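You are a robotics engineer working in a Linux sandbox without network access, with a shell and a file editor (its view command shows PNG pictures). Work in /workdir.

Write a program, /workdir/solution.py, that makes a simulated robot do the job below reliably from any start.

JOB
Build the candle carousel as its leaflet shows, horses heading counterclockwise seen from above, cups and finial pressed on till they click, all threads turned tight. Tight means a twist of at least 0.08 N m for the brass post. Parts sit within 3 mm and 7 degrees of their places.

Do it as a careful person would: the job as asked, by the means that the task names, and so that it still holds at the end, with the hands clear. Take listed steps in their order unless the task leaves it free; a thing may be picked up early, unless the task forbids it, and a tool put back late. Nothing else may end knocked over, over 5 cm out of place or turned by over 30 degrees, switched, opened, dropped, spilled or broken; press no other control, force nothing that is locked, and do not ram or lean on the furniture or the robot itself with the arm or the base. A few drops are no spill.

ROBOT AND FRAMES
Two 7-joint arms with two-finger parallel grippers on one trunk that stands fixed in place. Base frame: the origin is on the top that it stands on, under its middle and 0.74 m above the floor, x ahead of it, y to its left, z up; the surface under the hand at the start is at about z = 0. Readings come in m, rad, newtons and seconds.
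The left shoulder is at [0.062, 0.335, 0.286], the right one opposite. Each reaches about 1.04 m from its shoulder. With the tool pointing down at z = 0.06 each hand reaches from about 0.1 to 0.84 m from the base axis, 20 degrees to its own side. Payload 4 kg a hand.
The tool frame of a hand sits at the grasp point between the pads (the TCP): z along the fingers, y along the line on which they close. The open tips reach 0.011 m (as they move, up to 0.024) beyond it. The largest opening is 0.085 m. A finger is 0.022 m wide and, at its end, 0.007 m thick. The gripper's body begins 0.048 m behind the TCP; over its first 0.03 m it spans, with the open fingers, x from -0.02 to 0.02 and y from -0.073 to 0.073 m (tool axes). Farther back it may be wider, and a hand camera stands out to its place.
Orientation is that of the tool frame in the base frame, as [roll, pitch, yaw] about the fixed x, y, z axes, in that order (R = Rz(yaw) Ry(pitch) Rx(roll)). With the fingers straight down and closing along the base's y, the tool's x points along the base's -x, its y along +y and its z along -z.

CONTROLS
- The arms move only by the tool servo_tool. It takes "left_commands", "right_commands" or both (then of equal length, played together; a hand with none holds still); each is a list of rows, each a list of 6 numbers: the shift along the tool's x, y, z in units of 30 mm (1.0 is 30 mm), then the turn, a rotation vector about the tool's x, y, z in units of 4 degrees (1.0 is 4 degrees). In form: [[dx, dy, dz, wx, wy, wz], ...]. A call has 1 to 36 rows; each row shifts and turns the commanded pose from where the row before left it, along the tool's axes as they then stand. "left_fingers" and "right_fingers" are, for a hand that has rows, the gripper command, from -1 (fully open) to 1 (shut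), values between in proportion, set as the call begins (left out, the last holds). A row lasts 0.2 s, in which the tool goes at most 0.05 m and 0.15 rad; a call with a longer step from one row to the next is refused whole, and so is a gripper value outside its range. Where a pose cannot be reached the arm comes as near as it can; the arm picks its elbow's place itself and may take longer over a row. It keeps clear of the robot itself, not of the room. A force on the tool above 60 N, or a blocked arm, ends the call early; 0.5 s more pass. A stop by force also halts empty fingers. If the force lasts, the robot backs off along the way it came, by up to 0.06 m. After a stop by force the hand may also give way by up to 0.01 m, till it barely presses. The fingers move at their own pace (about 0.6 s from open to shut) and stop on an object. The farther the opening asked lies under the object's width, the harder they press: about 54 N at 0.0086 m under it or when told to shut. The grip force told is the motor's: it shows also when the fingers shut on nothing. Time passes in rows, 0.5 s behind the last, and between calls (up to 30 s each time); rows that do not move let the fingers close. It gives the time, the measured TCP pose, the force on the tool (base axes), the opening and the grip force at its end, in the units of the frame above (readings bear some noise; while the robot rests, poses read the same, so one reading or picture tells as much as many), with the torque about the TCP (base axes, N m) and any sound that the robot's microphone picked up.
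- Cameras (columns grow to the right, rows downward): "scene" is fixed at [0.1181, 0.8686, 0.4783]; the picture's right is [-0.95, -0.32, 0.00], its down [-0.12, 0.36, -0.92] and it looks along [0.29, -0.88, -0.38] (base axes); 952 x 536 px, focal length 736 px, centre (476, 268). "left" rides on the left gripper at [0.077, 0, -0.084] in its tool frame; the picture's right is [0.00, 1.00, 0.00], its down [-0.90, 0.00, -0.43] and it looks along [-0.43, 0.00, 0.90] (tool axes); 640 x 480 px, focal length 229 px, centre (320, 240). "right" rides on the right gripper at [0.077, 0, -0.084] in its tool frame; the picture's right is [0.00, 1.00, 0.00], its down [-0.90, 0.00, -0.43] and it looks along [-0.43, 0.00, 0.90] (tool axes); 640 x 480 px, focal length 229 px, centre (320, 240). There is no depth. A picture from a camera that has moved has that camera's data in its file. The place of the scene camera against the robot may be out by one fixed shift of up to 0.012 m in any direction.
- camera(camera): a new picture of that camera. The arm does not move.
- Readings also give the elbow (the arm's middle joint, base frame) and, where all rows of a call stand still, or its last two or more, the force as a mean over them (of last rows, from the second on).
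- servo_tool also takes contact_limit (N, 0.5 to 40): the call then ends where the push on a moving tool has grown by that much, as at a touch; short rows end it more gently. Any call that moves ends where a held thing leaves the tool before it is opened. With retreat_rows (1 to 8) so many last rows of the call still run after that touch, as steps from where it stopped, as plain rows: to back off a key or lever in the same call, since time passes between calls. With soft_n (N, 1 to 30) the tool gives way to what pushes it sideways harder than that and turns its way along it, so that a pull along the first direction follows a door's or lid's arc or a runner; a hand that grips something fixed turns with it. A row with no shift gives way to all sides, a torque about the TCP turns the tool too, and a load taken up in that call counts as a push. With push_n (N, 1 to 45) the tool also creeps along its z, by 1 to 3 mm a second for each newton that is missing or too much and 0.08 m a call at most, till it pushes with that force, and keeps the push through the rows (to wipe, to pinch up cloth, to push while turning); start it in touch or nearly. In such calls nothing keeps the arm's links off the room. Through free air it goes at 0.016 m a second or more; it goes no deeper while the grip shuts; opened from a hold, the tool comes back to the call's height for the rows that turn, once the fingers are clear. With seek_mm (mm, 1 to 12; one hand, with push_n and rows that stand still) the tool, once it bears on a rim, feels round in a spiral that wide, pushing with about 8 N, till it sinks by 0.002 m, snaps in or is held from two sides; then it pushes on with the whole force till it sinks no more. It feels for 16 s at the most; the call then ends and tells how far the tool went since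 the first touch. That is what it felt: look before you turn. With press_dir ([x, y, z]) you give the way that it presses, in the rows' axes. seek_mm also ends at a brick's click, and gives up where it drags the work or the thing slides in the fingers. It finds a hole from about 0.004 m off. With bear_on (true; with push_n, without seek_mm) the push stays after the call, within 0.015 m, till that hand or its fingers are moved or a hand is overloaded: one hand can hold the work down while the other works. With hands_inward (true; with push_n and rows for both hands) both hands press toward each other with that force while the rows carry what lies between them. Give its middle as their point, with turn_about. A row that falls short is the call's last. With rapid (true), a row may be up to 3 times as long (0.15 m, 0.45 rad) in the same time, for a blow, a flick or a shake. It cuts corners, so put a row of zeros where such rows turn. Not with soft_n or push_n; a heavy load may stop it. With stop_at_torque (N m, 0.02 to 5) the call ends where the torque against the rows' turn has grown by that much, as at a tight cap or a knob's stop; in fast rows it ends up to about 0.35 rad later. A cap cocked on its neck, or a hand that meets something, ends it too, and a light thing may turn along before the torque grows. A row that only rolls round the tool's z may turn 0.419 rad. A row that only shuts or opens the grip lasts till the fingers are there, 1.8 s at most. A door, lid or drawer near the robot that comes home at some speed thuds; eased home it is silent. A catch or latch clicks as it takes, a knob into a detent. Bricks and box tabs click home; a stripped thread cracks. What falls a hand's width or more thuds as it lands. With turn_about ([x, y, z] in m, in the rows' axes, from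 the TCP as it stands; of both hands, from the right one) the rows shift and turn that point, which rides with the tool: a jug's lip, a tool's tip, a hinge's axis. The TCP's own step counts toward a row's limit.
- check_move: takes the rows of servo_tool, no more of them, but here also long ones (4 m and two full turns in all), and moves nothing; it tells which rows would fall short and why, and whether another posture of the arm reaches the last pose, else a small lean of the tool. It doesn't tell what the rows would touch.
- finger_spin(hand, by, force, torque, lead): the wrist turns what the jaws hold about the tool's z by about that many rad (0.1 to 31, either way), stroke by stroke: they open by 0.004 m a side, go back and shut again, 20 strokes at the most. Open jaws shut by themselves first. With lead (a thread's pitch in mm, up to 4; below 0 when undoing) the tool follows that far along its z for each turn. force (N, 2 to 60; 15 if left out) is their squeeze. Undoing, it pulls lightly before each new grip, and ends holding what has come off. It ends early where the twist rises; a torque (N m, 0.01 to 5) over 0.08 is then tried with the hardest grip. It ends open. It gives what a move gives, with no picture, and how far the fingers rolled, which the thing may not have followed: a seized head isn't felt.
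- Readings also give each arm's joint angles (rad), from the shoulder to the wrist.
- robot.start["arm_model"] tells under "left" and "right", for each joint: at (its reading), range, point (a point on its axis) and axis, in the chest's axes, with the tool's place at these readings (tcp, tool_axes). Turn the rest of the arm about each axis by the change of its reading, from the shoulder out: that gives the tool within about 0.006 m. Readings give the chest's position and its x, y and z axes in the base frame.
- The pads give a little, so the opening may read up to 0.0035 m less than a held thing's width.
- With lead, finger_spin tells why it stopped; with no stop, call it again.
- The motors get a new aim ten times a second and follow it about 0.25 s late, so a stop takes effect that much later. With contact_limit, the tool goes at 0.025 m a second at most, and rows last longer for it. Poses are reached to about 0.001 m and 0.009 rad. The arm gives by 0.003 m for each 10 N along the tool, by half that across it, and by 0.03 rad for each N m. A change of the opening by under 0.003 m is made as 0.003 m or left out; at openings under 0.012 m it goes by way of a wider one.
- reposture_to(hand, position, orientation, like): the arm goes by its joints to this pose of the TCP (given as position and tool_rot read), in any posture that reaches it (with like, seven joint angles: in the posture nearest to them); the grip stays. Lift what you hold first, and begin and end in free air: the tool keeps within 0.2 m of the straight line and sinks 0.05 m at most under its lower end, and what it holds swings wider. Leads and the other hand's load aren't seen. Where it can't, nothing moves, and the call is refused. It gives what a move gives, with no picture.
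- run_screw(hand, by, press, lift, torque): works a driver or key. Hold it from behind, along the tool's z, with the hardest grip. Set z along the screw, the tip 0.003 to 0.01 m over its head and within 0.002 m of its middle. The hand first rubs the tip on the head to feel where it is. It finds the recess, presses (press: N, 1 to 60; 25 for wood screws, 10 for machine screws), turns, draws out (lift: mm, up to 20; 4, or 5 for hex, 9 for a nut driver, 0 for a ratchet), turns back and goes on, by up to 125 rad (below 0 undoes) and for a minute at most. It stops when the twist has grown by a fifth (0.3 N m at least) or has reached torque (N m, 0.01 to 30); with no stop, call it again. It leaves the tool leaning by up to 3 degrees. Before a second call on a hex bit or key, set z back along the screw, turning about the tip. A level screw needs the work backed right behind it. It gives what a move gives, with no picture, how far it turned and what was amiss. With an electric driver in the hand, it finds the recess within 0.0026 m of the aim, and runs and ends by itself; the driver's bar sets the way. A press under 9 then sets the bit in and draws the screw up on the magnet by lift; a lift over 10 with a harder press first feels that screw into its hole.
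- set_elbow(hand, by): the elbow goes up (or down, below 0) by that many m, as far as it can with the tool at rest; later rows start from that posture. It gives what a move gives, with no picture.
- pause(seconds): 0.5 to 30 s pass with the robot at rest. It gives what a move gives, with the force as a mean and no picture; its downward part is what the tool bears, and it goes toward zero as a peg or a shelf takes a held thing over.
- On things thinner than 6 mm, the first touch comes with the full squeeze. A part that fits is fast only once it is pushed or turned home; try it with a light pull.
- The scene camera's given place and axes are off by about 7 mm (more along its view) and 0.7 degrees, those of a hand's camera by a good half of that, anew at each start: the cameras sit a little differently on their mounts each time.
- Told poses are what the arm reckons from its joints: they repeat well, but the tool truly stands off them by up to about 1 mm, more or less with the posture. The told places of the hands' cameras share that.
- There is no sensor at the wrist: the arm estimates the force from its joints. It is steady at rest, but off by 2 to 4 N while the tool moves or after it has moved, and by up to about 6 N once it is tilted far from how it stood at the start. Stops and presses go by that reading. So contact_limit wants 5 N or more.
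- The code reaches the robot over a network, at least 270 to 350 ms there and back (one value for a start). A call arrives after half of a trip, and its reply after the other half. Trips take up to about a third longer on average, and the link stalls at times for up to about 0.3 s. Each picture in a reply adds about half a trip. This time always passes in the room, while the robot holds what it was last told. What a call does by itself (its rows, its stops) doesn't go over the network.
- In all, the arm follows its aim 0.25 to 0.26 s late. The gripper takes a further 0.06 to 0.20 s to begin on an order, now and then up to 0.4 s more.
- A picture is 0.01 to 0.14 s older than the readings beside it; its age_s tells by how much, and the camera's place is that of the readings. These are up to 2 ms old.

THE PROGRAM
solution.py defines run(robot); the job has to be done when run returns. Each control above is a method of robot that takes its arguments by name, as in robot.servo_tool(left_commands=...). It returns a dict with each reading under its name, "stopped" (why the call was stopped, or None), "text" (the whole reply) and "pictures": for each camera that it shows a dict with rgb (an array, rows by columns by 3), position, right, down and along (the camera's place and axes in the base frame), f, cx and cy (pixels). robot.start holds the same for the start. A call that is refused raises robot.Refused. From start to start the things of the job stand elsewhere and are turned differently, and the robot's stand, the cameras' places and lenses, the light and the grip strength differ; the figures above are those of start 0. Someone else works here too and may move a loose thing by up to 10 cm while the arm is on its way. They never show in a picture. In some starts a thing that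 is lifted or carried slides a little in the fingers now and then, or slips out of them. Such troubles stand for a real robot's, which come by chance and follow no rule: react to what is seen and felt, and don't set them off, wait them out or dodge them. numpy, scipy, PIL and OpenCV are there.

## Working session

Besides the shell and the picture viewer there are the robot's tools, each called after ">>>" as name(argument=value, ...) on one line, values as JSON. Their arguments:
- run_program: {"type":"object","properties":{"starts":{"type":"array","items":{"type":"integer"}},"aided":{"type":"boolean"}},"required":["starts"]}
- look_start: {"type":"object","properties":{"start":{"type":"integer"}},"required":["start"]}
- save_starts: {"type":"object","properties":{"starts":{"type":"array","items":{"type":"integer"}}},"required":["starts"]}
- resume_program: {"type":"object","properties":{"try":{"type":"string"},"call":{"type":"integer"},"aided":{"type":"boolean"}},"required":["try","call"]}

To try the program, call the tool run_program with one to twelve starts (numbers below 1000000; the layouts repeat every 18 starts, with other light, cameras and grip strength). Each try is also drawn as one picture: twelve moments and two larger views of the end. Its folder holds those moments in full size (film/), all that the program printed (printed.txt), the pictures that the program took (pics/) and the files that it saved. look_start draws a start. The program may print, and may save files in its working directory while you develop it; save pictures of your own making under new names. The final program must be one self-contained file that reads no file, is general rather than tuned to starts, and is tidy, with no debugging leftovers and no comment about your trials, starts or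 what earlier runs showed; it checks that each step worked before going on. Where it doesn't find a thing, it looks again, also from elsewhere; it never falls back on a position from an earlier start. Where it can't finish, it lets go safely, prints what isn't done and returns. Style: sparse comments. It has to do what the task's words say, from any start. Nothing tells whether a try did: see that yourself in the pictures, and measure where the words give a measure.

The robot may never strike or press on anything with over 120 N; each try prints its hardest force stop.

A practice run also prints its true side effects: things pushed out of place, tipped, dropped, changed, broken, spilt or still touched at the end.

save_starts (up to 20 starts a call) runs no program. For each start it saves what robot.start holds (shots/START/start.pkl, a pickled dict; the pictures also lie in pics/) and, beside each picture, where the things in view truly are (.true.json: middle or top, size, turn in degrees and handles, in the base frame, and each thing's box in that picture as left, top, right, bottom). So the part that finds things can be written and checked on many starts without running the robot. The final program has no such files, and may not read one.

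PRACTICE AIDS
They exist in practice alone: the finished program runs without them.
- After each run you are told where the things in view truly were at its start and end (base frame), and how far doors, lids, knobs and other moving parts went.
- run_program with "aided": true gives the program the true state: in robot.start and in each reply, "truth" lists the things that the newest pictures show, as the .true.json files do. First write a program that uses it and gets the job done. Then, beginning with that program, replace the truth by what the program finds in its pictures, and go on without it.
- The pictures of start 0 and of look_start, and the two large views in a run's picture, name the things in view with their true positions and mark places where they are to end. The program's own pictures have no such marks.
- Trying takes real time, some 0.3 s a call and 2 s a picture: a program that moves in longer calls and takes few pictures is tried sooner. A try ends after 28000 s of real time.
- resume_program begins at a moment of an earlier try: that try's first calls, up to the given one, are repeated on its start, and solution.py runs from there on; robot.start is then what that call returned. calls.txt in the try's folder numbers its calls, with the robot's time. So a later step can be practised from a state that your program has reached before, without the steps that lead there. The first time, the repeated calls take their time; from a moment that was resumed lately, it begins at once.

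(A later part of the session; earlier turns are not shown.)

```bash
cd /workdir && cat src/f_plan.py exp/debug.py exp/conf.py exp/drops.py stats.py
```

```text
# ---------------------------------------------------------------- grips and routes

HOVER, PLACE_HOVER, CARRY_HEIGHT = 0.055, 0.015, 0.045
PICK_GAPS, RELEASE_GAP, SQUEEZE = (0.016, 0.008), 0.007, 0.0086
STEEPEST = rad(62)
WALL = 0.77
PAD = 0.011
# Pinch point, yaws, width, how far the fingertips reach past that point, and a charge on the less sure grips.
PINCHES = {'cup': [((0, 0, 0.019), [0], 0.0208, 0.008, 0), ((0, 0, 0.023), [0], 0.0208, 0.007, 2)],
           'post': [((0, 0, 0.135), [0], 0.0118, 0.018, 0), ((0, 0, 0.05), [0], 0.0118, 0.008, 1)],
           'turntable': [((0, 0, 0.118), [0], 0.019, 0.014, 0), ((0, 0, 0.05), [0], 0.024, 0.012, 1)],
           'horse': [((-0.011, 0, 0.037), [0, PI], 0.012, 0.009, 0), ((0.008, 0, 0.039), [0, PI], 0.012, 0.009, 0),
                     ((-0.00125, 0, 0.025), [PI / 2, -PI / 2], 0.0425, 0.008, 3),
                     ((0, 0, 0.006), [PI / 2, -PI / 2], 0.034, 0.008, 4)],
           'candle': [((0, 0, 0.04), [0], 0.0135, 0.012, 0), ((0, 0, 0.027), [0], 0.0135, 0.008, 2)],
           'canopy': [((0, 0, 0.038), [0], 0.0288, 0.007, 0)],
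           'fan': [((0, 0, 0.022), [0], 0.0312, 0.008, 0)],
           'finial': [((0, 0, 0.028), [0], 0.0245, 0.009, 0)]}
Grip = namedtuple('Grip', 'pose width charge')
Stance = namedtuple('Stance', 'charge pose opening')
Transfer = namedtuple('Transfer', 'charge arm part seat pick place width opening hover', defaults=[None])


def twins(pose, kind):
    """The poses in which a part is as good as in this one."""
    return [pose] if kind == 'horse' else [pose @ spin(angle) for angle in rad(np.arange(0, 360, 15))]


def stops_at(spot, kind, tips):
    """The poses in which a part, tipped in one of these ways, could be left at a spot."""
    return [upright((*spot, 0), yaw) @ resting(kind, tip) for tip in tips
            for yaw in rad(np.arange(0, 360, 30 if kind == 'horse' or any(tip) else 360))]


def workable(pose, steepest=STEEPEST):
    return -pose[2, 2] > np.cos(steepest) and abs(pose[2, 1]) < 0.12


def grips(part):
    """Tool poses in the part's frame at which the fingers fit round it, their tips just above what it rests on."""
    skin, poses, bottom = part.at(np.eye(4)).points, twins(part.pose, part.kind), part.bottom
    for point, yaws, width, bite, charge in PINCHES[part.kind]:
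        for yaw, tilt in itertools.product(yaws, rad(np.arange(-170, 181, 10))):
            pinch = tool_pose(point, yaw, tilt)
            seen = next((pose @ pinch for pose in poses if workable(pose @ pinch)), None)
            if seen is None:
                continue
            height, down, aside = seen[2, 3] - bottom - 0.002, -seen[2, 2], max(abs(seen[2, 0]), 1e-6)
            edge = min(PAD, (height - min(bite, height / (down + aside)) * down) / aside)
            depth = min(bite, (height - edge * aside) / down)
            pose = pinch @ frame((np.sign(seen[2, 0]) * (PAD - edge), 0, depth - tip_reach(width)))
            if (hand_shape(width).clearance(pose, skin) > -0.0012
                    and hand_shape(width + RELEASE_GAP).clearance(pose, skin) > 0.001):
                yield Grip(pose, width, charge)


class Room:
    """Points that a hand and its load have to keep clear of."""

    def __init__(self, points):
        self.points = points[np.argsort(points[:, 2])].astype(np.float32)
        self.heights = self.points[:, 2].copy()

    def near(self, centre, radius):
        return Room(self.points[norm(self.points - centre, axis=1) < radius])

    def gap(self, shape, pose):
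        corners = apply(pose, shape.all_corners)
        low, high = corners.min(0), corners.max(0)
        points = self.points[np.searchsorted(self.heights, low[2] - 0.03):]
        points = points[(points[:, 1] > low[1] - 0.03) & (points[:, 1] < high[1] + 0.03)]
        return min(shape.clearance(pose, points), WALL - high[0]), low[2]

    def hand_gap(self, opening, pose):
        gap, lowest = self.gap(hand_shape(opening), pose)
        return gap if lowest > 0.001 else -1

    def clear(self, poses, opening, load, least):
        return all(self.hand_gap(opening, pose) > least
                   and (load is None or self.gap(load.shape, pose @ load.pose)[0] > least) for pose in poses)

    def arm_clear(self, arm, track, opening):
        along, tall = np.linspace(0, 1, 8)[:, None], self.points[np.searchsorted(self.heights, 0.17):]
        for joints in track[::-3]:
            tool, points, _ = arm.chain(joints)
            upper, fore = (points[k] + along * (points[k + 2] - points[k]) for k in (1, 3))
            if cdist(fore, tall).min() < 0.065 or hand_shape(opening).clearance(tool, upper, 0.1) < 0.07:
                return False
        return True

    def route(self, arm, joints, start, goal, opening, load=None, low=False):
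        """A way up, across and down again, and the joint angles at its end."""
        step = 0.04 if load is None else 0.025
        lowest = 0.2 if load is None else 0.06 + start[2, 3] - load.at(start @ load.pose).bottom
        for back, extra in itertools.product((0, 0.1), (0, 0.06, 0.12, 0.18, 0.24)):
            a, b = start @ frame((0, 0, -back)), goal @ frame((0, 0, -back))
            high_a, high_b = (shifted(pose, UP * max(0, lowest + extra - pose[2, 3])) for pose in (a, b))
            if not self.clear(through([start, a, high_a], step) + through([high_b, b, goal], step), opening, load, 0.002):
                continue
            for turns in (0, 1, -1):
                across = [high_a] + arm.sweep(high_a, high_b, turns, step)
                path = through([start, a, *across, b, goal], step)
                track = arm.follow(joints, path)
                if track and self.clear(across[1:-1], opening, load, 0.015) and self.arm_clear(arm, track, opening):
                    if low:
                        sunk = through([start, a, *self.sink(across, a, b, opening, load), b, goal], step)
                        sunk_track = arm.follow(joints, sunk)
                        if sunk_track and self.arm_clear(arm, sunk_track, opening) and arm.reaches([sunk]):
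                            return sunk, sunk_track[-1]
                    return path, track[-1]
        return None, None

    def sink(self, poses, start, end, opening, load):
        """The poses lowered as far as is safe, down to the height at which things are carried."""
        def safe(pose):
            return load.at(pose @ load.pose).bottom > CARRY_HEIGHT and self.clear([pose], opening, load, 0.02)

        heights = [pose[2, 3] - 0.015 * next(k for k in itertools.count() if not safe(shifted(pose, UP * -0.015 * (k + 1))))
                   for pose in poses]
        heights[0], heights[-1] = max(heights[0], start[2, 3]), max(heights[-1], end[2, 3])
        return [shifted(pose, UP * (z - pose[2, 3])) for pose, z in zip(poses, ndimage.maximum_filter1d(heights, 3))]


def stances(arms, poses, grip, gaps, room, steepest=STEEPEST):
    """For each arm the tool poses that leave room for the hand, opened by the widest of the gaps that fits."""
    poses = [pose @ grip.pose for pose in poses if workable(pose @ grip.pose, steepest)]
    found = {arm: [] for arm in arms}
    for pose, ease in zip(poses, zip(*[arm.posture(poses)[1] for arm in arms if poses])):
        if max(ease) <= 0 or room.hand_gap(grip.width, pose) <= 0.0025:
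            continue
        for rank, gap in enumerate(gaps):
            free = room.hand_gap(grip.width + gap, pose)
            if free > 0.0025:
                charge = (tilt_of(pose) / 0.9) ** 2 - min(pose[2, 0], 0) + 3 * ramp(free, 0.012, 0.002) + 2 * rank
                for arm, room_left in zip(arms, ease):
                    if room_left > 0:
                        found[arm].append(Stance(charge + 2 * ramp(room_left, 0.6, 0), pose, grip.width + gap))
                break
    return found


def options(arms, parts, seats, room_for, steepest=STEEPEST):
    """All pairs of a stance at a part and one at a seat with the same grip, the best first."""
    kind, places, pairs = parts[0].kind, {}, []
    others = room_for(parts[0] if len({part.original for part in parts}) == 1 else None)
    rooms = [others.near(seat[:3, 3], 0.42) for seat in seats]
    for part in parts:
        room = room_for(part).near(part.middle, 0.42)
        for grip in grips(part):
            key = np.round(grip.pose, 4).tobytes()
            if key not in places:
                places[key] = [stances(arms, twins(seat, kind), grip, [RELEASE_GAP], rooms[number], steepest)
                               for number, seat in enumerate(seats)]
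            if any(found[arm] for found in places[key] for arm in arms):
                picks = stances(arms, twins(part.pose, kind), grip, PICK_GAPS, room)
                pairs += [Transfer(grip.charge + pick.charge + 1.5 * place.charge, arm, part, seat, pick.pose,
                                   place.pose, grip.width, pick.opening)
                          for arm in arms for seat, found in zip(seats, places[key])
                          for place in found[arm] for pick in picks[arm]]
    return sorted(pairs, key=lambda plan: plan.charge)


def fetching(plan):
    """Steps for rehearse: goal, opening, load, and whether to go straight."""
    above, load = shifted(plan.pick, plan.hover), plan.part.at(inverse(plan.pick) @ plan.part.pose)
    return [(above, plan.opening, None, False), (plan.pick, plan.opening, None, True), (above, plan.width, load, True)]


def placing(place, width, load, entry):
    return [(shifted(place, UP * (entry + PLACE_HOVER)), width, load, False), (place, width + RELEASE_GAP, None, True)]


def rehearse(arm, room, steps):
    """The legs for the steps, as far as they can be made."""
    legs, joints, start = [], arm.joints, arm.pose
    for goal, opening, load, straight in steps:
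        if straight:
            leg = blend(start, goal, 0.02)
            clear = room.clear(leg[:1], opening, None, 0.001) and room.clear(leg[1:], opening, load, 0.001)
            track = clear and arm.follow(joints, leg)
            joints = track[-1] if track and room.arm_clear(arm, track, opening) else None
        else:
            leg, joints = room.route(arm, joints, start, goal, opening, load)
        if joints is None:
            break
        legs.append(leg)
        start = goal
    return legs


def first_feasible(plans, room_for, entry, patience=40):
    """The first of the transfers that clears everything and that the robot says it can follow."""
    strikes = Counter()
    for plan in plans:
        pick, place = (plan.arm, id(plan.pick)), (plan.arm, id(plan.place))
        if strikes[pick] >= 3 or strikes[place] >= 2:
            continue
        room = room_for(plan.part, plan.arm)
        for slant in (0, 0.6, -0.6):
            plan = plan._replace(hover=HOVER * (UP + slant * np.cross(plan.pick[:3, 1], UP)))
            steps = fetching(plan)
            legs = rehearse(plan.arm, room, steps + placing(plan.place, plan.width, steps[-1][2], entry))
            if len(legs) >= 3:
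                break
        if len(legs) == 5 and plan.arm.reaches(legs):
            return plan
        if len(legs) < 3 or len(legs) == 5 and not plan.arm.reaches(legs[:3]):
            strikes[pick] += 3
        else:
            strikes.update([pick, place])
        patience -= 1
        if not patience:
            break
    return None


def onward(arm, seats, room, entry, steepest=STEEPEST):
    """The best of the seats for the load as it is held, and the tool's pose there."""
    grip = Grip(inverse(arm.load.pose), arm.width, 0)
    found = [(charge, seat, place) for seat in seats for charge, place, _ in stances(
        [arm], twins(seat, arm.load.kind), grip, [RELEASE_GAP], room.near(seat[:3, 3], 0.42), steepest)[arm]]
    for _, seat, place in sorted(found, key=lambda choice: choice[0])[:30]:
        legs = rehearse(arm, room, placing(place, arm.width, arm.load, entry))
        if len(legs) == 2 and arm.reaches(legs):
            return seat, place
    return None


def pinch_from_above(arms, part, room_for):
    """A way to take hold of an upright part where it stands, with the fingers straight down."""
    for plan in options(arms, [part], [part.pose], room_for, 0.05):
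        plan = plan._replace(hover=UP * HOVER)
        legs = tilt_of(plan.pick) < 0.05 and rehearse(plan.arm, room_for(part, plan.arm), fetching(plan)[:2])
        if legs and len(legs) == 2 and plan.arm.reaches(legs):
            return plan
    return None


def dragging(arms, part, room_for):
    """An arm, its pose with the shut fingertips on top of the part, and a shift that takes the part into the open."""
    room, points = room_for(part).near(part.middle, 0.42), part.points
    top = points[np.argmax(points[:, 2] - 0.7 * norm((points - part.middle)[:, :2], axis=1))]

    def freedom(shift):
        gaps = [room.gap(part.shape, shifted(part.pose, shift * share))[0] for share in (0.2, 0.4, 0.6, 0.8, 1, 1, 1)]
        return np.minimum(gaps, 0.03).mean() + 3 * min(*gaps, 0) - 0.03 * norm(part.middle + shift)

    touches = [tool_pose(top, yaw, tilt) @ frame((PAD * bool(tilt), 0, -tip_reach(0)))
               for tilt in rad([0, 25, 45]) for yaw in rad(np.arange(0, 360, 30))]
    for shift in sorted([*ring(0.045, 0, 16), *ring(0.08, 0, 16)], key=freedom, reverse=True)[:12]:
        for touch, arm in itertools.product(touches, arms):
            ends = [touch, shifted(touch, shift)]
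            if arm.posture(ends)[1].min() > 0 and room.clear(ends, 0, None, 0.003):
                steps = [(shifted(touch, UP * 0.02), 0, None, False)] + [(end, 0, None, True) for end in ends]
                legs = rehearse(arm, room_for(part, arm), steps)
                if len(legs) == 3 and arm.reaches(legs):
                    return arm, touch, shift
    return None


import builtins, pickle, time as _time, traceback, os, glob
LOG = open('log.txt', 'w')
np.set_printoptions(suppress=True, linewidth=220)
def log(*a): builtins.print(*a, file=LOG, flush=True)
def mm(v): return np.round(np.asarray(v) * 1000, 1)
def brief(p): return f'{mm(p[:3,3])} yaw {np.degrees(heading(p[:3,0])):.1f} lean {np.degrees(lean(p)):.1f}'
NAMES = {'carousel base':'base','carousel turntable':'turntable','carousel horse':'horse','striped canopy':'canopy','wooden fan':'fan','short red candle':'candle','brass post':'post','yellow finial':'finial','candle cup':'cup'}
class Proxy:
    def __init__(s, robot, n=0):
        s.r, s.start, s.Refused, s.n, s.truth, s.b = robot, robot.start, robot.Refused, n, None, None
    def __getattr__(s, name):
        def call(**k):
            s.n += 1
            try: r = getattr(s.r, name)(**k)
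            except s.Refused as e:
                log(f'  #{s.n} {name} REFUSED {e}'); raise
            if name == 'camera':
                s.truth = r.get('truth'); log(f'  #{s.n} camera {k["camera"]}'); return r
            if name == 'check_move':
                if 'fall short' in r['text']: log(f'  #{s.n} check', r['text'][:230].replace('\n', ' '))
                return r
            side = k.get('hand') or ('left' if 'left_commands' in k else 'right')
            o = {a: (len(b) if a.endswith('commands') else np.round(b, 3).tolist()) for a, b in k.items() if a not in ('hand', 'press_dir', 'like', 'orientation', 'position')}
            x = {a: b for a, b in r.items() if not a.startswith(('left_', 'right_', 'chest', 'stopped', 'left joints', 'right joints')) and a not in ('time', 'text', 'pictures', 'truth')}
            log(f'  #{s.n} {name[:5]}', ' '.join(f'{a.replace("_commands","").replace("left_","").replace("right_","")}={b}' for a, b in o.items()), f't{r["time"]:.0f}', mm(r[side + '_position']), 'F', np.round(r[side + '_ft_force']), f'w{r[side + "_width"]*1000:.1f}', (r['stopped'] or '')[:70], str(x)[:260] if x else '')
            return r
        return call
def truth_of(b, part):
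    T = [t for t in (b.robot.truth or []) if NAMES.get(t['name']) == part.kind]
    if not T: return ''
    t = min(T, key=lambda t: norm(t['centre'] - part.middle))
    return f"TRUTH {mm(t['centre'])} z {t['foot_top_z']} yaw {t['yaw']} tilt {t['tilt']} (mine {mm(part.middle)})"
def hook(cls, name, before=None, after=None):
    f = getattr(cls, name)
    def g(self, *a, **k):
        if before: before(self, *a, **k)
        r = f(self, *a, **k)
        if after: after(self, r, *a, **k)
        return r
    setattr(cls, name, g)
def save_state(b):
    pickle.dump(dict(start={k: v for k, v in b.robot.start.items() if k in ('arm_model', 'chest position')}, things=[(t.kind, t.pose, t.placed) for t in b.things],
                     leaflets=[(t.pose, t.shape.all_corners) for t in b.fixed if t.kind == 'leaflet'], clutter=b.clutter.astype(np.float16), readings={k: v for k, v in b.arms[0].readings.items() if k.startswith(('left_', 'right_'))},
                     lenses=[(b.lenses[a].mount, b.lenses[a].offset) for a in b.arms]), open(f'state{b.robot.n}.pkl', 'wb'))
def load_state(robot, path):
    S = pickle.load(open(path, 'rb')); robot.start.update(S['start'])
    for k, v in S['readings'].items(): robot.start.setdefault(k, v)
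    robot.start['pictures'] = pickle.load(open('/workdir/shots/0/start.pkl', 'rb'))['pictures']
    b = Builder(robot)
    for k, p, placed in S['things']: b.things.append(Thing(k, p)); b.things[-1].placed = placed
    b.fixed += [Thing('leaflet', p, Shape([('paper', c)], 1)) for p, c in S['leaflets']]; b.clutter = S['clutter'].astype(float)
    for a, (m, o) in zip(b.arms, S['lenses']): b.lenses[a].mount, b.lenses[a].offset = m, o
    return b
T0 = _time.time()
def on_mount(b, kind): log(f'== {kind} state{b.robot.n} real {_time.time()-T0:.0f}'); b.arm.load or save_state(b)
hook(Builder, 'mount', on_mount)
hook(Builder, 'fetch', lambda b, p: log(f' plan {p.arm.side} charge {p.charge:.2f} part {brief(p.part.pose)} tilts {np.degrees(tilt_of(p.pick)):.0f}/{np.degrees(tilt_of(p.place)):.0f} cam {p.pick[2,0]:.1f} w {p.width}'),
     lambda b, r, p: log(' fetched', brief(p.part.pose), truth_of(b, p.part)))
def flip_scores(b, t, views, others):
    if t.kind != 'horse': return ''
    return ' flipped %.2f' % score(settle(turned(t, PI), views, others, 0.004, 0.1, (8, 4, 2)), views, others)
LOOKS = []
def on_look(b, v, arm):
    b.last = v
    LOOKS.append(dict(n=b.robot.n, side=arm.side, offset=v.lens.offset, mount=v.lens.mount, opening=arm.opening, tool=arm.pose, truth=b.robot.truth, things=[(t.kind, t.pose, t.placed) for t in b.things],
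                      load=arm.load and (b.things.index(arm.load.original), arm.load.pose), caller=traceback.extract_stack()[-3].name))
    pickle.dump(LOOKS, open('looks.pkl', 'wb'))
hook(Scene, 'look', None, on_look)
def on_aim(b, goal, *a):
    if not b.arm.load and getattr(b, 'plan', None):
        t = b.plan.part; log(' hover score %.2f snug %.2f' % (score(t, [b.last], b.all_but(t)), snugness([t], [b.last], b.all_but(t))), flip_scores(b, t, [b.last], b.all_but(t)), truth_of(b, t))
hook(Builder, 'aim', on_aim)
hook(Builder, 'come_down', lambda b, p: setattr(b, 'plan', p))
hook(Builder, 'check_hold', lambda b, v: setattr(b, 'z0', b.arm.held.bottom), lambda b, r, v: (log(' in hand', truth_of(b, b.arm.held)), b.z0 != b.arm.held.bottom and log('NOTE slid %.1f' % (1000 * (b.z0 - b.arm.held.bottom)))))
def fast_snug(b, v):
    fast = [t for t in b.work if t.kind in FAST]; return snugness(fast, v, b.all_but(*fast))
hook(Scene, 'sight_work', None, lambda b, r, v, *a: log(' base', r, 'snug %.2f' % fast_snug(b, v), brief(b.base.pose), truth_of(b, b.base), *[brief(t.pose) + truth_of(b, t) for t in b.of_kind('turntable', True) if 'horse' in b.to_do()]))
hook(Scene, 'find_work', lambda b, v: log('NOTE find_work'))
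hook(Builder, 'drag', lambda b, p: log('NOTE drag', p.kind))
hook(Builder, 'turn_turntable', lambda b, p: log('NOTE turn'))
def gone_scores(b, t, views):
    if t.placed:
        others = b.all_but(t); V = best_views(t, views, others)
        log(' check', t.kind, len(b.work), [[tuple(np.round(agreement(t.at(p), v, others), 2).tolist()) for v in V] for p in (t.pose, t.pose @ spin(PI))[:1 + (t.kind == 'horse')]])
hook(Scene, 'is_gone', gone_scores, lambda b, r, t, v: r and log('NOTE gone', t.kind, t.placed, brief(t.pose)))
hook(Builder, 'insert', lambda b, seat: log(' insert at', brief(seat), 'foot', brief(b.arm.held.pose)), lambda b, r, seat: log(' inserted, foot', brief(b.arm.held.pose)))
hook(Builder, 'release', lambda b, *a: setattr(b, 'part', b.arm.load.original))
hook(Builder, 'deliver', lambda b, s, p: log(f' place tilt {np.degrees(tilt_of(p)):.0f} cam {p[2,0]:.1f}'), lambda b, r, s, p: log(' placed score %.2f seen %.2f' % agreement(b.part, b.last, b.all_but(b.part)), truth_of(b, b.part)))
hook(Scene, 'explore', None, lambda b, r: log(' found', [(t.kind, np.round(t.pose[:2, 3], 3).tolist()) for t in b.things], [(mm(l.offset[:3, 3]), np.round(np.degrees(rotvec(l.offset)), 2)) for l in b.lenses.values()]))
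def on_review(b, r, *a):
    for t in r: log('NOTE found', t.kind, 'PLACED' * t.placed, brief(t.pose), truth_of(b, t))
    log(' review', 'missing', dict(b.missing(COUNTS)), [(t['name'], t['centre'], t['tilt']) for t in b.robot.truth or [] if NAMES.get(t['name']) in b.missing(COUNTS)])
hook(Scene, 'review', None, on_review)
hook(Builder, 'set_down', None, lambda b, r, s: log(' set down', brief(b.part.pose)))
def print(*a): log('PRINT', *a); builtins.print(*a)
_run = run
def run(robot):
    try:
        if 'arm_model' in robot.start and robot.start.get('time', 0) < 0.5: _run(Proxy(robot))
        else:
            path = open('/workdir/resume.txt').read().strip()
            b = load_state(Proxy(robot, int(path.split('state')[-1][:-4])), path); b.build(); b.stand_down(); print(b.to_do())
    except Exception: log(traceback.format_exc()); builtins.print('CRASH', traceback.format_exc()[-200:])
    log('end real %.0f' % (_time.time() - T0))
DROPCONF = ({'turntable', 'canopy', 'fan', 'post', 'finial'}, 0.75, 4)


import zlib
DROP_KINDS, DROP_RATE, DROP_MOST = DROPCONF
_rng = {}
_travel = Scene.travel
def travel(b, arm, goal, opening=None):
    st = _rng.setdefault('s', dict(r=np.random.default_rng(zlib.crc32(b.robot.start['pictures']['left']['rgb'].tobytes())), n=0, kinds=set()))
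    r = st['r']
    if arm.load and arm.load.kind in DROP_KINDS and arm.load.kind not in st['kinds'] and st['n'] < DROP_MOST and r.random() < DROP_RATE:
        st['n'] += 1; st['kinds'].add(arm.load.kind)
        path, _ = b.room_for(None, arm).route(arm, arm.joints, arm.pose, goal, arm.opening, arm.load, True)
        if path:
            k = int(r.random() ** 0.7 * len(path)) + 1
            arm.servo(path[:k] + path[k - 1:k])
            tipped = arm.pose @ frame(turn=r.normal(0, 0.15, 3))
            if b.room_for(None, arm).clear([tipped], arm.opening, arm.load, 0.004): arm.line(tipped)
            log('NOTE DROP', arm.load.kind, f'{k}/{len(path)}', brief(arm.held.pose))
            arm.stand(opening=arm.width + 0.012)
            raise Trouble('dropped')
    return _travel(b, arm, goal, opening)
Scene.travel = travel
import re,sys,numpy as np
import os
VERB=os.environ.get('V')
num=r'(-?[\d.]+)'
def short(l):
    m=re.match(r'(found \w+(?: PLACED)?) \[([^\]]*)\] yaw (\S+) lean (\S+) TRUTH \[([^\]]*)\].*tilt (\d+) \(mine \[([^\]]*)\]',l)
    if m: return '%s@%s l%.0f/%s e%.0f'%(m[1],','.join('%.0f'%float(v) for v in m[7].split()),float(m[4]),m[6],np.linalg.norm(np.array(m[5].split(),float)-np.array(m[7].split(),float)))
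    return re.sub(r'\s+',' ',re.sub(r'\.\d?','',l))[:60]
for run in sys.argv[1:]:
    kind=None; out=[]; n=0
    for l in open(f'runs/{run}/log.txt'):
        if l.startswith('=='): kind=l.split()[1]; n=0; out.append('\n '+kind[:4])
        m=re.search(r'TRUTH \[([^\]]*)\].*?\(mine \[([^\]]*)\]',l)
        d=np.array(m[1].split(),float)-np.array(m[2].split(),float) if m else None
        f=lambda d:'?' if d is None or abs(d).max()>25 else '%.0f,%.0f,%.0f'%tuple(d+0.0)
        if l.startswith(' plan'): out.append(l.split()[1][0]+re.search(r'tilts (\S+)',l)[1])
        if l.startswith(' hover'): out.append('hov'+' '.join(re.findall(r' (-?\d\.\d\d)',l.split('TRUTH')[0])))
        if l.startswith(' in hand'):
            n+=1
            if n>0: out.append('hand '+f(d))
        if l.startswith(' base') and VERB: out.append('B%s %s'%(re.search(r'snug (\S+)',l)[1],f(d).rsplit(',',1)[0]))
        if 'seek' in l: out.append('SEEK')
        if 'snap' in l: out.append('snap'+re.search(r'push_n=(\d+)|$',l)[0][7:])
        if l.startswith(' placed'): out.append('pl '+' '.join(re.findall(r' (-?\d\.\d\d)',l.split('TRUTH')[0])))
        if l.startswith(' set down'): out.append('SETDOWN')
        if l.startswith('NOTE'): out.append('*'+short(l[5:].strip()))
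        if l.startswith('Traceback'): out.append('CRASH')
        if l.startswith('PRINT'): out.append('!!'+l[6:].strip().replace('Trouble: ','')[:40])
    text=' | '.join(out).replace('| \n','\n')
    print(run,text if VERB else '\n'+'\n'.join(l for l in text.split('\n') if '*' in l or '!!' in l or 'SETD' in l or 'CRASH' in l))
```

```bash
cd /workdir && cat src/d_vision.py src/e_find.py
```

```text
# ---------------------------------------------------------------- vision

COLOURS = ['none', 'black', 'white', 'red', 'blue', 'green', 'gold', 'shade', 'paper']


class Thing:
    def __init__(self, kind, pose, shape=None, original=None, placed=False):
        self.kind, self.pose, self.placed = kind, pose, placed
        self.shape = shape or SHAPES[kind]
        self.original = original or self

    @property
    def middle(self):
        return apply(self.pose, self.shape.middle)

    @property
    def bottom(self):
        return apply(self.pose, self.shape.all_corners)[:, 2].min()

    @property
    def points(self):
        return apply(self.pose, self.shape.skin(float(np.clip(self.shape.radius / 15, 0.003, 0.014))))

    def at(self, pose):
        return Thing(self.kind, pose, self.shape, self.original, self.placed)

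    def anew(self):
        return Thing(self.kind, self.pose, placed=self.placed)


def ramp(value, low, high):
    return np.clip((value - low) / (high - low), 0, 1)


def camera_pose(picture):
    axes = np.array([picture['right'], picture['down'], picture['along']], float).T
    return frame(picture['position'], Rotation.from_matrix(axes).as_rotvec())


def colour_maps(rgb):
    """The gain that balances the picture on the grey top, and how well each pixel fits each colour."""
    few = rgb[:330:4, ::4].reshape(-1, 3) + 1.0
    few = few[(few.min(1) > 35) & (few.max(1) < 245)]
    tint = np.log(few[:, [0, 2]] / few[:, [1]])
    cast, level = np.array([0.08, -0.04]), 110.0
    for width in (0.35, 0.2, 0.12, 0.08):
        grey = norm(tint - cast, axis=1) < width
        if grey.sum() > 50:
            cast, level = np.median(tint[grey], axis=0), np.median(few[grey, 1])
    gain = (110 / level / np.exp([cast[0], 0, cast[1]])).astype(np.float32)
    r, g, b = cv2.split(cv2.GaussianBlur((rgb * gain).astype(np.float32), (0, 0), 0.6))
    total = r + g + b + 25
    warm, yellow, light = (r - g) / total, (g - b) / total, np.log(total / 355)
    plain = 1 - ramp(np.hypot(warm, yellow), 0.05, 0.10)
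    pale = 1 - ramp(np.hypot(warm, yellow), 0.09, 0.15)
    brighter, creamier = (v - cv2.blur(v * plain, (61, 61)) / (cv2.blur(plain, (61, 61)) + 1e-3)
                          for v in (light, warm + yellow))
    return gain, {'red': ramp(warm - 0.7 * np.maximum(yellow, 0), 0.05, 0.16),
                  'gold': ramp(yellow, 0.05, 0.13) * ramp(warm - yellow, 0.14, 0.06),
                  'blue': ramp(-yellow, 0.04, 0.13) * ramp(-warm, -0.02, 0.02),
                  'green': ramp(-warm + 0.06 * ramp(light, -0.3, -0.8), 0.015, 0.06) * ramp(yellow, -0.03, 0.01),
                  'white': np.maximum(ramp(brighter, 0.0, 0.25), ramp(creamier, 0.015, 0.05)) * pale,
                  'paper': ramp(light, 0.15, 0.35) * pale,
                  'shade': -light, 'plain': plain}


def sample(image, pixels):
    if image.ndim == 3:
        return np.stack([sample(image[..., c], pixels) for c in range(3)], -1)
    flat = pixels.reshape(-1, 2).T[::-1]
    return ndimage.map_coordinates(image, flat, np.float32, order=1, mode='nearest').reshape(pixels.shape[:-1])


class View:
    """A picture from a hand's camera; the lens holds that camera's measured offset."""

    def __init__(self, picture, lens, opening, load=None):
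        self.told, self.lens = camera_pose(picture), lens
        self.f, self.centre = picture['f'], np.array([picture['cx'], picture['cy']])
        self.rgb = np.asarray(picture['rgb'])
        self.gain, maps = colour_maps(self.rgb)
        self.packed = {name: np.clip(image * 64 + 64.5, 0, 255).astype(np.uint8) for name, image in maps.items()}
        self.size = np.array(self.rgb.shape[1::-1])
        self.hand = Thing('hand', self.told @ inverse(lens.mount), hand_shape(opening))
        self.load = load

    def screens(self, thing=None):
        """The hand, and its load unless that is the thing looked at."""
        own = self.load and thing and thing.original is self.load.original
        return [self.hand] + [self.load] * bool(self.load and not own)

    @property
    def pose(self):
        return self.told @ self.lens.offset

    def project(self, points, pose=None):
        pose = self.pose if pose is None else pose
        local = (points - pose[:3, 3]) @ pose[:3, :3]
        return self.centre + self.f * local[..., :2] / np.maximum(local[..., 2:], 0.005)

    def inside(self, pixels, border=2):
        return ((pixels > border) & (pixels < self.size - 1 - border)).all(-1)

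    def rays(self, pixels):
        local = np.c_[(pixels - self.centre) / self.f, np.ones(len(pixels))]
        return local / norm(local, axis=1)[:, None] @ self.pose[:3, :3].T

    def render(self, things, pixels):
        """For each pixel the number of the thing seen (or -1), its colour and its distance."""
        rays, eye = self.rays(pixels), self.pose[:3, 3]
        owner, colour, depth = np.full(len(rays), -1), np.zeros(len(rays), int), np.full(len(rays), np.inf)
        for number, thing in enumerate(things):
            toward = thing.middle - eye
            near = np.flatnonzero(toward @ toward - (rays @ toward) ** 2 < thing.shape.radius ** 2)
            if len(near):
                distance, solid = thing.shape.cast(apply(inverse(thing.pose), eye), rays[near] @ thing.pose[:3, :3])
                hit = distance < depth[near]
                owner[near[hit]], depth[near[hit]] = number, distance[hit]
                colour[near[hit]] = np.array([COLOURS.index(c) for c in thing.shape.colours])[solid[hit]]
        return owner, colour, depth

    def cover(self, things, margin, spare=()):
        """Mask of the pixels that the hand and the things take up, but for the (kind, colour) pairs to spare."""
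        mask, eye = np.zeros(self.rgb.shape[:2], np.uint8), self.pose
        for thing in sorted(things, key=lambda thing: (thing.kind != 'base', thing.kind != 'turntable')) + self.screens():
            for colour, corners in zip(thing.shape.colours, thing.shape.corners):
                points = apply(thing.pose, corners)
                points = points[(points - eye[:3, 3]) @ eye[:3, 2] > 0.02]
                if len(points) > 2:
                    hull = cv2.convexHull(self.project(points).round().astype(np.int32))
                    cv2.fillConvexPoly(mask, hull, int((thing.kind, colour) not in spare))
        return cv2.dilate(mask, np.ones((2 * margin + 1,) * 2, np.uint8)) > 0

    def map(self, name):
        return self.packed[name] / np.float32(64) - 1

    def sample(self, name, pixels):
        return sample(self.rgb, pixels) * self.gain if name == 'rgb' else sample(self.packed[name], pixels) / 64 - 1


class Lens:
    def __init__(self, mount):
        self.mount, self.offset = mount, np.eye(4)


def outline(thing, view, others):
    """Visible points on the thing's colour borders: own coordinates, pixels, outward normals, colours."""
    found = []
    for colour, corners in zip(thing.shape.colours, thing.shape.corners):
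        pixels = view.project(apply(thing.pose, corners))
        if not view.inside(pixels, -200).any():
            continue
        order = cv2.convexHull(pixels.astype(np.float32), returnPoints=False)[:, 0]
        order = np.r_[order, order[0]]
        sides = np.diff(pixels[order], axis=0)
        way = np.r_[0, np.cumsum(norm(sides, axis=1))]
        count = int(np.clip(way[-1] / 2, 6, 140))
        at = (np.arange(count) + 0.5) * way[-1] / count
        k = np.clip(np.searchsorted(way, at) - 1, 0, len(sides) - 1)
        share = ((at - way[k]) / (way[k + 1] - way[k]))[:, None]
        normals = sides[k][:, ::-1] * (1, -1) / norm(sides[k], axis=1)[:, None]
        found.append(np.c_[corners[order[k]] * (1 - share) + corners[order[k + 1]] * share, normals,
                           np.full(count, COLOURS.index(colour))])
    if not found:
        return np.zeros((0, 3)), np.zeros((0, 2)), np.zeros((0, 2)), np.zeros(0, int)
    found = np.vstack(found)
    points, normals, colours = found[:, :3], found[:, 3:5], found[:, 5].astype(int)
    world = apply(thing.pose, points)
    pixels, distance = view.project(world), norm(world - view.pose[:3, 3], axis=1)
    owner, colour, depth = (v.reshape(4, -1) for v in view.render(
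        [thing] + view.screens(thing) + others, np.vstack([pixels + t * normals for t in (-0.5, -2, 1, 3)])))
    seen = (view.inside(pixels, 4) & (owner[0] == 0) & (colour[0] == colours) & (owner[1] != 1)
            & (depth[0] > distance - 0.008) & (colour[2] != colours) & (colour[3] != colours)
            & ((owner[2:] <= 0) | (depth[2:] > distance - 0.002)).all(0))
    return points[seen], pixels[seen], normals[seen], colours[seen]


def find_edges(view, pixels, normals, colours, reach):
    """Where each colour ends along its normal, and how clearly."""
    steps = np.arange(-reach - 3, reach + 3.01, 0.5)
    line = pixels[:, None] + steps[:, None] * normals[:, None]
    side = normals[:, None, ::-1] * (0.8, -0.8)
    profile = np.zeros(line.shape[:2])
    for colour in np.unique(colours):
        k = colours == colour
        profile[k] = sum(view.sample(COLOURS[colour], line[k] + s * side[k]) for s in (-1, 0, 1)) / 3
    profile[colours == COLOURS.index('shade')] *= 3
    fall = np.minimum(profile[:, 3:-9] - profile[:, 9:-3], 1.5)
    k = colours == COLOURS.index('white')
    if k.any():
        rgb = np.log(view.sample('rgb', line[k]) + 20)
        fall[k] = np.minimum(norm(rgb[:, 4:-8] - rgb[:, 8:-4], axis=2) * 2, 0.5)
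    best = (fall * np.exp(-0.5 * (steps[6:-6] / (reach + 1)) ** 2)).argmax(1)
    rows = np.arange(len(best))
    strength, offset = fall[rows, best], steps[6:-6][best]
    window = np.linspace(-2, 2, 9)
    for _ in range(2):
        rgb = view.sample('rgb', pixels[:, None] + (offset[:, None] + window)[..., None] * normals[:, None])
        change = np.einsum('ijk,ik->ij', np.diff(rgb, axis=1), rgb[:, -1] - rgb[:, 0]).clip(0) ** 2 + 1e-6
        offset = offset + (change @ (window[1:] - 0.25) / change.sum(1)).clip(-0.75, 0.75)
    return offset, ramp(strength, 0.2, 0.6)


def match(thing, view, others, reach):
    points, pixels, normals, colours = outline(thing, view, others)
    offset, weight = find_edges(view, pixels, normals, colours, reach) if len(points) else (np.zeros(0),) * 2
    return points, normals, (pixels * normals).sum(1) + offset, weight


def misses(view, camera, pose, matched):
    points, normals, target, weight = matched
    return ((view.project(apply(pose, points), camera) * normals).sum(1) - target) * weight


def tamed(miss, reach):
    """Pixel misses in standard deviations, with outliers damped and no view counting for too much."""
    knee = 0.3 * reach
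    return np.sign(miss) * knee * np.sqrt(np.log1p((miss / knee) ** 2)) / 0.3 / np.sqrt(1 + len(miss) / 40)


def fit(things, views, others, doubt, pivot, reaches=(6, 3, 2)):
    """The motion that best lays the things' outlines on the pictures' edges. Doubt: along the pivot's axes."""
    doubt = np.array(doubt, float)
    free = np.flatnonzero(doubt)

    def motion(x):
        change = np.zeros(6)
        change[free] = x * doubt[free]
        return pivot @ frame(change[:3], change[3:]) @ inverse(pivot)

    x = np.zeros(len(free))
    for reach in reaches:
        moved = [thing.at(motion(x) @ thing.pose) for thing in things]
        pairs = [(view, view.pose, thing.pose, match(mine, view, others + [t for t in moved if t is not mine], reach))
                 for thing, mine in zip(things, moved) for view in views]

        def cost(x):
            move = motion(x)
            return np.concatenate([tamed(misses(view, camera, move @ pose, m), reach)
                                   for view, camera, pose, m in pairs] + [x])

        x = least_squares(cost, x, max_nfev=10).x
    return motion(x)


def agreement(thing, view, others):
    """How well the picture's colours cover the thing and end at its outline (0 to 1), and how much is seen."""
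    corners = view.project(apply(thing.pose, thing.shape.all_corners))
    pad = max(3.5, 0.005 * view.f / norm(thing.middle - view.pose[:3, 3]))
    low, high = np.maximum(corners.min(0) - pad, 0), np.minimum(corners.max(0) + pad, view.size - 1)
    if (high - low).min() < 3 or (thing.middle - view.pose[:3, 3]) @ view.pose[:3, 2] < 0.03:
        return 0.0, 0.0
    step = max(1.0, np.sqrt(np.prod(high - low) / 1200))
    grid = np.stack(np.meshgrid(np.arange(low[0], high[0], step), np.arange(low[1], high[1], step)), -1)
    pixels = grid.reshape(-1, 2)
    whole = view.render([thing], pixels)[0] == 0
    near = ndimage.distance_transform_edt(~whole.reshape(grid.shape[:2])).ravel() <= max(pad / step, 1)
    owner, colour, _ = view.render([thing] + view.screens(thing) + others, pixels[near])
    total = weights = 0.0
    for name in set(thing.shape.colours) - {'shade'}:
        same = (colour == COLOURS.index(name)) | ((colour == COLOURS.index('shade')) & (name == 'gold'))
        mine, clear = (owner == 0) & same, (owner <= 0) | ((owner > 1) & ~same & ~whole[near])
        if mine.any():
            seen = view.sample(name, pixels[near])
            weight = np.sqrt(mine.sum()) * (0.6 if name == 'white' else 1)
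            beside = clear & ~mine
            total += weight * (seen[mine].mean() - seen[beside].sum() / min(beside.sum() + 1, 2 * mine.sum() + 40))
            weights += weight
    in_frame = view.inside(corners, 0).mean()
    return total / max(weights, 1e-9), in_frame * (owner == 0).sum() / max(whole.sum(), 1)


def score(thing, views, others):
    """Mean agreement over the views that show the thing."""
    quality, seen = np.array([agreement(thing, view, others) for view in views]).T
    return float(quality @ seen ** 2 / (seen @ seen + 0.02))


def edge_hits(things, views, others):
    """For each visible point on the things' outlines, how clearly it lies on an edge in the picture."""
    hits = [np.zeros(10)]
    for thing, view in itertools.product(things, views):
        points, pixels, normals, colours = outline(thing, view, others + [t for t in things if t is not thing])
        if len(points):
            offset, weight = find_edges(view, pixels, normals, colours, 3)
            hits.append(weight * (np.abs(offset) < 1.5))
    return np.concatenate(hits)


def snugness(things, views, others):
    return float(edge_hits(things, views, others).mean())


def calibrate(lens, views, base, others, reaches=(14, 8, 4, 2, 2)):
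    """Finds the camera's offset on its mount from views of the base taken all round."""
    doubt = np.array([0.004] * 3 + [0.008] * 3 + [0.01, 0.01, 0.05])
    start, x = base.pose, np.zeros(9)

    def posed(x):
        v = x * doubt
        return frame(v[:3], v[3:6]), shifted(start, (v[6], v[7], 0)) @ spin(v[8])

    for reach in reaches:
        pairs = [(view, match(base, view, others, reach)) for view in views]

        def cost(x):
            offset, pose = posed(x)
            return np.concatenate([tamed(misses(v, v.told @ offset, pose, m), reach) for v, m in pairs] + [x])

        x = least_squares(cost, x, max_nfev=10).x
        lens.offset, base.pose = posed(x)
    return float(np.median(np.abs(np.concatenate([misses(v, v.pose, base.pose, m)[m[3] > 0] for v, m in pairs]))))



# ---------------------------------------------------------------- finding things

CELL = 0.004
LEAFLET_SLOPE = np.tan(rad(30))
LEVELS = np.array([0.001, 0.006, 0.012, 0.02, 0.028, 0.038, 0.05, 0.065, 0.085, 0.11, 0.135, 0.16])
TRACED = ['red', 'gold', 'blue', 'green', 'paper']
DECKS = (('base', 'blue'), ('turntable', 'gold'), ('turntable', 'shade'))
TABLE = (np.array([-0.06, -0.9]), np.array([0.8, 1.0]))


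class Grid:
    """Level sheets of cells over a part of the table, for laying the pictures over one another."""

    def __init__(self, low, high):
        self.low = np.array(low)
        self.count = np.ceil((np.array(high) - low) / CELL).astype(int)
        self.xy = self.low + CELL * np.moveaxis(np.indices(self.count), 0, -1)

    def gather(self, view, image, z):
        """The picture as it falls on the sheet at height z."""
        to_camera = inverse(view.pose)[:3] @ [[0, CELL, self.low[0]], [CELL, 0, self.low[1]], [0, 0, z], [0, 0, 1]]
        lens = np.array([[view.f, 0, view.centre[0]], [0, view.f, view.centre[1]], [0, 0, 1]])
        sheet = cv2.warpPerspective(image, lens @ to_camera, tuple(self.count[::-1]),
                                    flags=cv2.INTER_LINEAR | cv2.WARP_INVERSE_MAP)
        rows, columns = np.ogrid[:self.count[0], :self.count[1]]
        sheet[to_camera[2, 0] * columns + to_camera[2, 1] * rows + to_camera[2, 2] < 0.03] = 0
        return sheet

    def colours(self, views, known, spare=()):
        """For each colour and level, the share of the views that show it there, known things left out."""
        total = np.zeros((len(LEVELS), *self.count, len(TRACED) + 1), np.float32)
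        for view in views:
            free = ~view.cover(known, 2, spare)
            image = np.dstack([view.map(c) * free for c in TRACED] + [free]).astype(np.float32)
            span = ((self.xy - view.pose[:2, 3]) ** 2).sum(-1) + view.pose[2, 3] ** 2
            weight = ((0.15 / span) ** 2).clip(0, 2).astype(np.float32)[..., None]
            for level, z in enumerate(LEVELS):
                total[level] += weight * np.dstack([self.gather(view, image[..., k:k + 3], z) for k in (0, 3)])
        return np.moveaxis(total[..., :-1] / (total[..., -1:] + 0.1), -1, 0).copy()


def template(kind, rest, made={}):
    """Points where the part's colours should show, and points beside them where they should not."""
    key = (kind, rest.tobytes())
    if key not in made:
        shape, rows = SHAPES[kind], []
        skin = shape.skin(max(0.004, shape.radius / 12))
        solids = shape.distances(skin).argmin(1)
        inward = np.array([corners.mean(0) for corners in shape.corners])[solids] - skin
        points = apply(rest, skin + np.clip(inward, -0.003, 0.003) * (1, 1, 0))
        colours = np.array(shape.colours)[solids]
        for colour in sorted(set(colours) & set(TRACED)):
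            inner = points[(colours == colour) & (points[:, 2] < LEVELS[-1]) & (points[:, 2] > 0.002)]
            outer = (inner[:, None] + ring(0.012, 0, 6)).reshape(-1, 3)
            outer = outer[shape.distances(apply(inverse(rest), outer)).min(1) > 0.007]
            for group, weight in ((inner, 1), (outer, -0.7)):
                group = np.random.default_rng(0).permutation(group)[:24]
                rows += [(*p, TRACED.index(colour), weight / len(group)) for p in group]
        made[key] = np.array(rows)
        made[key][:, 4] /= made[key][:, 4].clip(0).sum()
    return made[key]


def proposals(kind, rest, grid, colours, number):
    """The poses at which the part's template best meets the colours."""
    pad = int(SHAPES[kind].radius * 2 / CELL) + 5
    best, choice, rows = np.full(grid.count, -1.0), np.zeros(grid.count), template(kind, rest)
    folds = FOLDS.get(kind, 0) if lean(rest) < 0.1 else 1
    steps = 1 if not folds else 12 if folds < 3 else 4
    for yaw in np.arange(steps) * 2 * PI / max(folds, 1) / steps:
        total = np.zeros(grid.count + 2 * pad, np.float32)
        for (x, y, z), (colour, weight) in zip(apply(spin(yaw), rows[:, :3]), rows[:, 3:]):
            i, j = pad - round(x / CELL), pad - round(y / CELL)
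            sheet = colours[int(colour), np.abs(LEVELS - z).argmin()]
            total[i:i + grid.count[0], j:j + grid.count[1]] += np.float32(weight) * sheet
        total = total[pad:-pad, pad:-pad]
        choice[total > best] = yaw
        best = np.maximum(best, total)
    peaks = np.argwhere((best == ndimage.maximum_filter(best, 7)) & (best > 0.12))
    peaks = peaks[np.argsort(-best[tuple(peaks.T)])[:number]]
    return [Thing(kind, upright((*grid.xy[i, j], 0), choice[i, j]) @ rest) for i, j in peaks]


def best_views(thing, views, others, number=4):
    def worth(view):
        return agreement(thing, view, others)[1] ** 2 / norm(thing.middle - view.pose[:3, 3])

    shown = [v for v in views if v.inside(v.project(thing.middle), -thing.shape.radius * 400)]
    shown = sorted(shown, key=lambda view: norm(thing.middle - view.pose[:3, 3]))[:2 * number + 2]
    return sorted(shown, key=worth, reverse=True)[:number]


def settle(thing, views, others, shift=0.006, turn=0.2, reaches=(5, 3, 2)):
    """The thing moved on its level to where it fits the pictures best."""
    turns = thing.kind in FOLDS or lean(thing.pose) > 0.1
    doubt = [shift, shift, 0, 0, 0, turn * turns]
    return thing.at(fit([thing], views, others, doubt, frame(thing.middle), reaches) @ thing.pose)


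def turned(thing, angle):
    return thing.at(upright(thing.middle, angle) @ frame(-thing.middle) @ thing.pose)


def pocket_contrast(turntable, views, others):
    total = 0.0
    for view in views:
        _, pixels, normals, colours = outline(turntable, view, others)
        k = colours == COLOURS.index('shade')
        total += (view.sample('shade', pixels[k] - 1.5 * normals[k])
                  - view.sample('shade', pixels[k] + 1.5 * normals[k])).sum()
    return total


def face_pockets(turntable, views, others):
    """The turntable turned to where its pockets show."""
    turns = [turntable.at(turntable.pose @ spin(a)) for a in rad(np.arange(-60, 60, 5))]
    return max(turns, key=lambda thing: pocket_contrast(thing, views, others))


def overlap(a, b):
    if norm(a.middle - b.middle) > a.shape.radius + b.shape.radius:
        return False
    depths = a.shape.distances(apply(inverse(a.pose), b.points + UP * 0.002)).min(1)
    allowed = 0.015 if a.kind == 'leaflet' or b.kind in PROPPED else 0.003
    return depths.min() < -allowed or (depths < 0.001).mean() > 0.15


def variants(guess):
    """The guess in the turns that its template does not tell apart."""
    if guess.kind == 'horse':
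        return [turned(guess, k * PI / 6) for k in range(12)]
    if guess.kind in ('canopy', 'fan') and lean(guess.pose) > 0.1:
        return [guess.at(guess.pose @ spin(k * PI / 2 / FOLDS[guess.kind])) for k in range(4)]
    return [guess]


def candidates(wanted, views, known, area, tips, floor=0.0):
    """Likely poses, each with its score, of so many things of each kind, upright or tipped, on a floor of that height."""
    grid, ranked = Grid(*area), []
    colours = grid.colours(views, known, DECKS if floor else ())
    for kind, number in wanted.items():
        for tip in [(0, 0)] + tips.get(kind, []):
            rest = shifted(resting(kind, tip), UP * floor)
            for proposal in proposals(kind, rest, grid, colours, number + 2 + (not any(tip))):
                shown = best_views(proposal, views, known)
                if not shown:
                    continue
                for guess in sorted(variants(proposal), key=lambda thing: -score(thing, shown[:3], known))[:2]:
                    thing = settle(guess, shown, known)
                    if kind == 'turntable':
                        thing = settle(face_pockets(thing, shown[:2], known), shown, known)
                    things = [thing]
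                    if kind == 'horse' or any(tip):
                        things.append(settle(turned(thing, PI), shown, known))
                    ranked += [(score(thing, shown, known), thing) for thing in things]
    return ranked


def leaning(ranked, views, known, gain=0.1):
    """The best few candidates again, where they fit the pictures better by that gain propped on a known thing."""
    def propped(thing, gap):
        return any(other.shape.clearance(other.pose, thing.points) < gap for other in known)

    best = [thing for _, thing in sorted(ranked, key=lambda pair: -pair[0])[:6] if propped(thing, 0.012)]
    for thing in best[:4]:
        shown = best_views(thing, views, known)
        tipped = [thing.at(frame(thing.middle, turn) @ frame(-thing.middle) @ thing.pose)
                  for turn in [(0, 0, 0), *ring(0.35, 0, 8), *ring(0.7, 0, 8)]]
        tipped = [guess.at(shifted(guess.pose, UP * (thing.bottom - guess.bottom))) for guess in tipped]
        for guess in sorted(tipped, key=lambda guess: -score(guess, shown, known))[:3]:
            motion = fit([guess], shown, known, [0.005] * 3 + [0.25] * 3, frame(guess.middle), (9, 6, 4, 2))
            free = guess.at(motion @ guess.pose)
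            if (propped(free, 0.005) and free.bottom > -0.003
                    and snugness([free], shown, known) > snugness([thing], shown, known) + gain):
                yield score(free, shown, known), free


def pick_out(ranked, wanted, known, least):
    """The best of the candidates that are not in the way of the known things or of one another."""
    found = []
    for quality, thing in sorted(ranked, key=lambda pair: -pair[0]):
        spare = wanted[thing.kind] - sum(t.kind == thing.kind for t in found)
        if quality > least and spare and not any(overlap(other, thing) for other in known * (not thing.placed) + found):
            found.append(thing.anew())
    return found


def detect(wanted, views, known, fallen=('finial',), least=0.42):
    tips = {kind: FALLEN[kind] for kind in fallen}
    return pick_out(candidates(wanted, views, known, TABLE, tips), wanted, known, least)


def find_leaflets(views):
    """Wide white boards that lean back from an edge on the table."""
    grid = Grid((0.42, -1.1), (0.75, 1.1))
    paper = grid.colours(views, [])[TRACED.index('paper')]
    slope = np.mean([np.roll(paper[k], -round(LEVELS[k] * LEAFLET_SLOPE / CELL), 0) for k in range(9)], axis=0)
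    white = ndimage.binary_opening(slope[:-15] > 0.55, np.ones((3, 3)))
    if not white.any():
        return []
    front = int(np.percentile(white.argmax(0)[white.any(0)], 30))
    runs, count = ndimage.label(ndimage.binary_closing(white[front:front + 3].any(0), iterations=12))
    boards = []
    for edge in (grid.xy[front, runs == k + 1] for k in range(count)):
        if len(edge) * CELL > 0.12:
            side = [(-3, 0), (200, 0), (270 * LEAFLET_SLOPE - 3, 270)]
            shape = Shape([('paper', slab(side, len(edge) * CELL * 500 + 8))])
            boards.append(Thing('leaflet', frame((*edge.mean(0), 0)), shape))
    return boards


def bare_table(view):
    """Mask of the wide, smooth, grey stretches in a picture."""
    shade = cv2.GaussianBlur(view.map('shade'), (0, 0), 1.0)
    steep = np.hypot(cv2.Sobel(shade, -1, 1, 0), cv2.Sobel(shade, -1, 0, 1)) / 8 > 0.022
    smooth = ~ndimage.binary_closing(steep, iterations=2) & (view.map('plain') > 0.3) & (shade > -0.45)
    patches, _ = ndimage.label(ndimage.binary_opening(smooth, iterations=2))
    sizes = np.bincount(patches.ravel())
    return ndimage.binary_dilation((sizes > 9000)[patches] & (patches > 0), iterations=2)


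def find_clutter(views, known):
    """Points on whatever else stands on the table: all room that no picture shows to be empty."""
    grid = Grid(*TABLE)
    levels = np.arange(0.004, 0.16, 0.012)
    bare, seen = np.zeros((2, len(levels), *grid.count), np.float32)
    for view in views:
        free = ~view.cover(known, 5)
        image = np.dstack([bare_table(view) & free, free]).astype(np.float32)
        for level, z in enumerate(levels):
            sheet = grid.gather(view, image, z)
            bare[level] += sheet[..., 0]
            seen[level] += sheet[..., 1]
    solid = (bare < 0.2 * seen + 0.1) & (seen > 1.5)
    solid[0] = ndimage.binary_opening(solid[0], iterations=2)
    patches, _ = ndimage.label(solid[0])
    in_masts_shadow = norm(grid.xy, axis=2) < 0.15
    solid[0] &= (np.bincount(patches.ravel()) * CELL ** 2)[patches] > np.where(in_masts_shadow, 0.003, 0.0012)
    solid = np.logical_and.accumulate(solid, axis=0)
    crust = solid & ~ndimage.binary_erosion(solid)
    crust[:, 1::2] = crust[:, :, 1::2] = False
    level, i, j = np.nonzero(crust)
    return np.c_[grid.xy[i, j], levels[level]]
```

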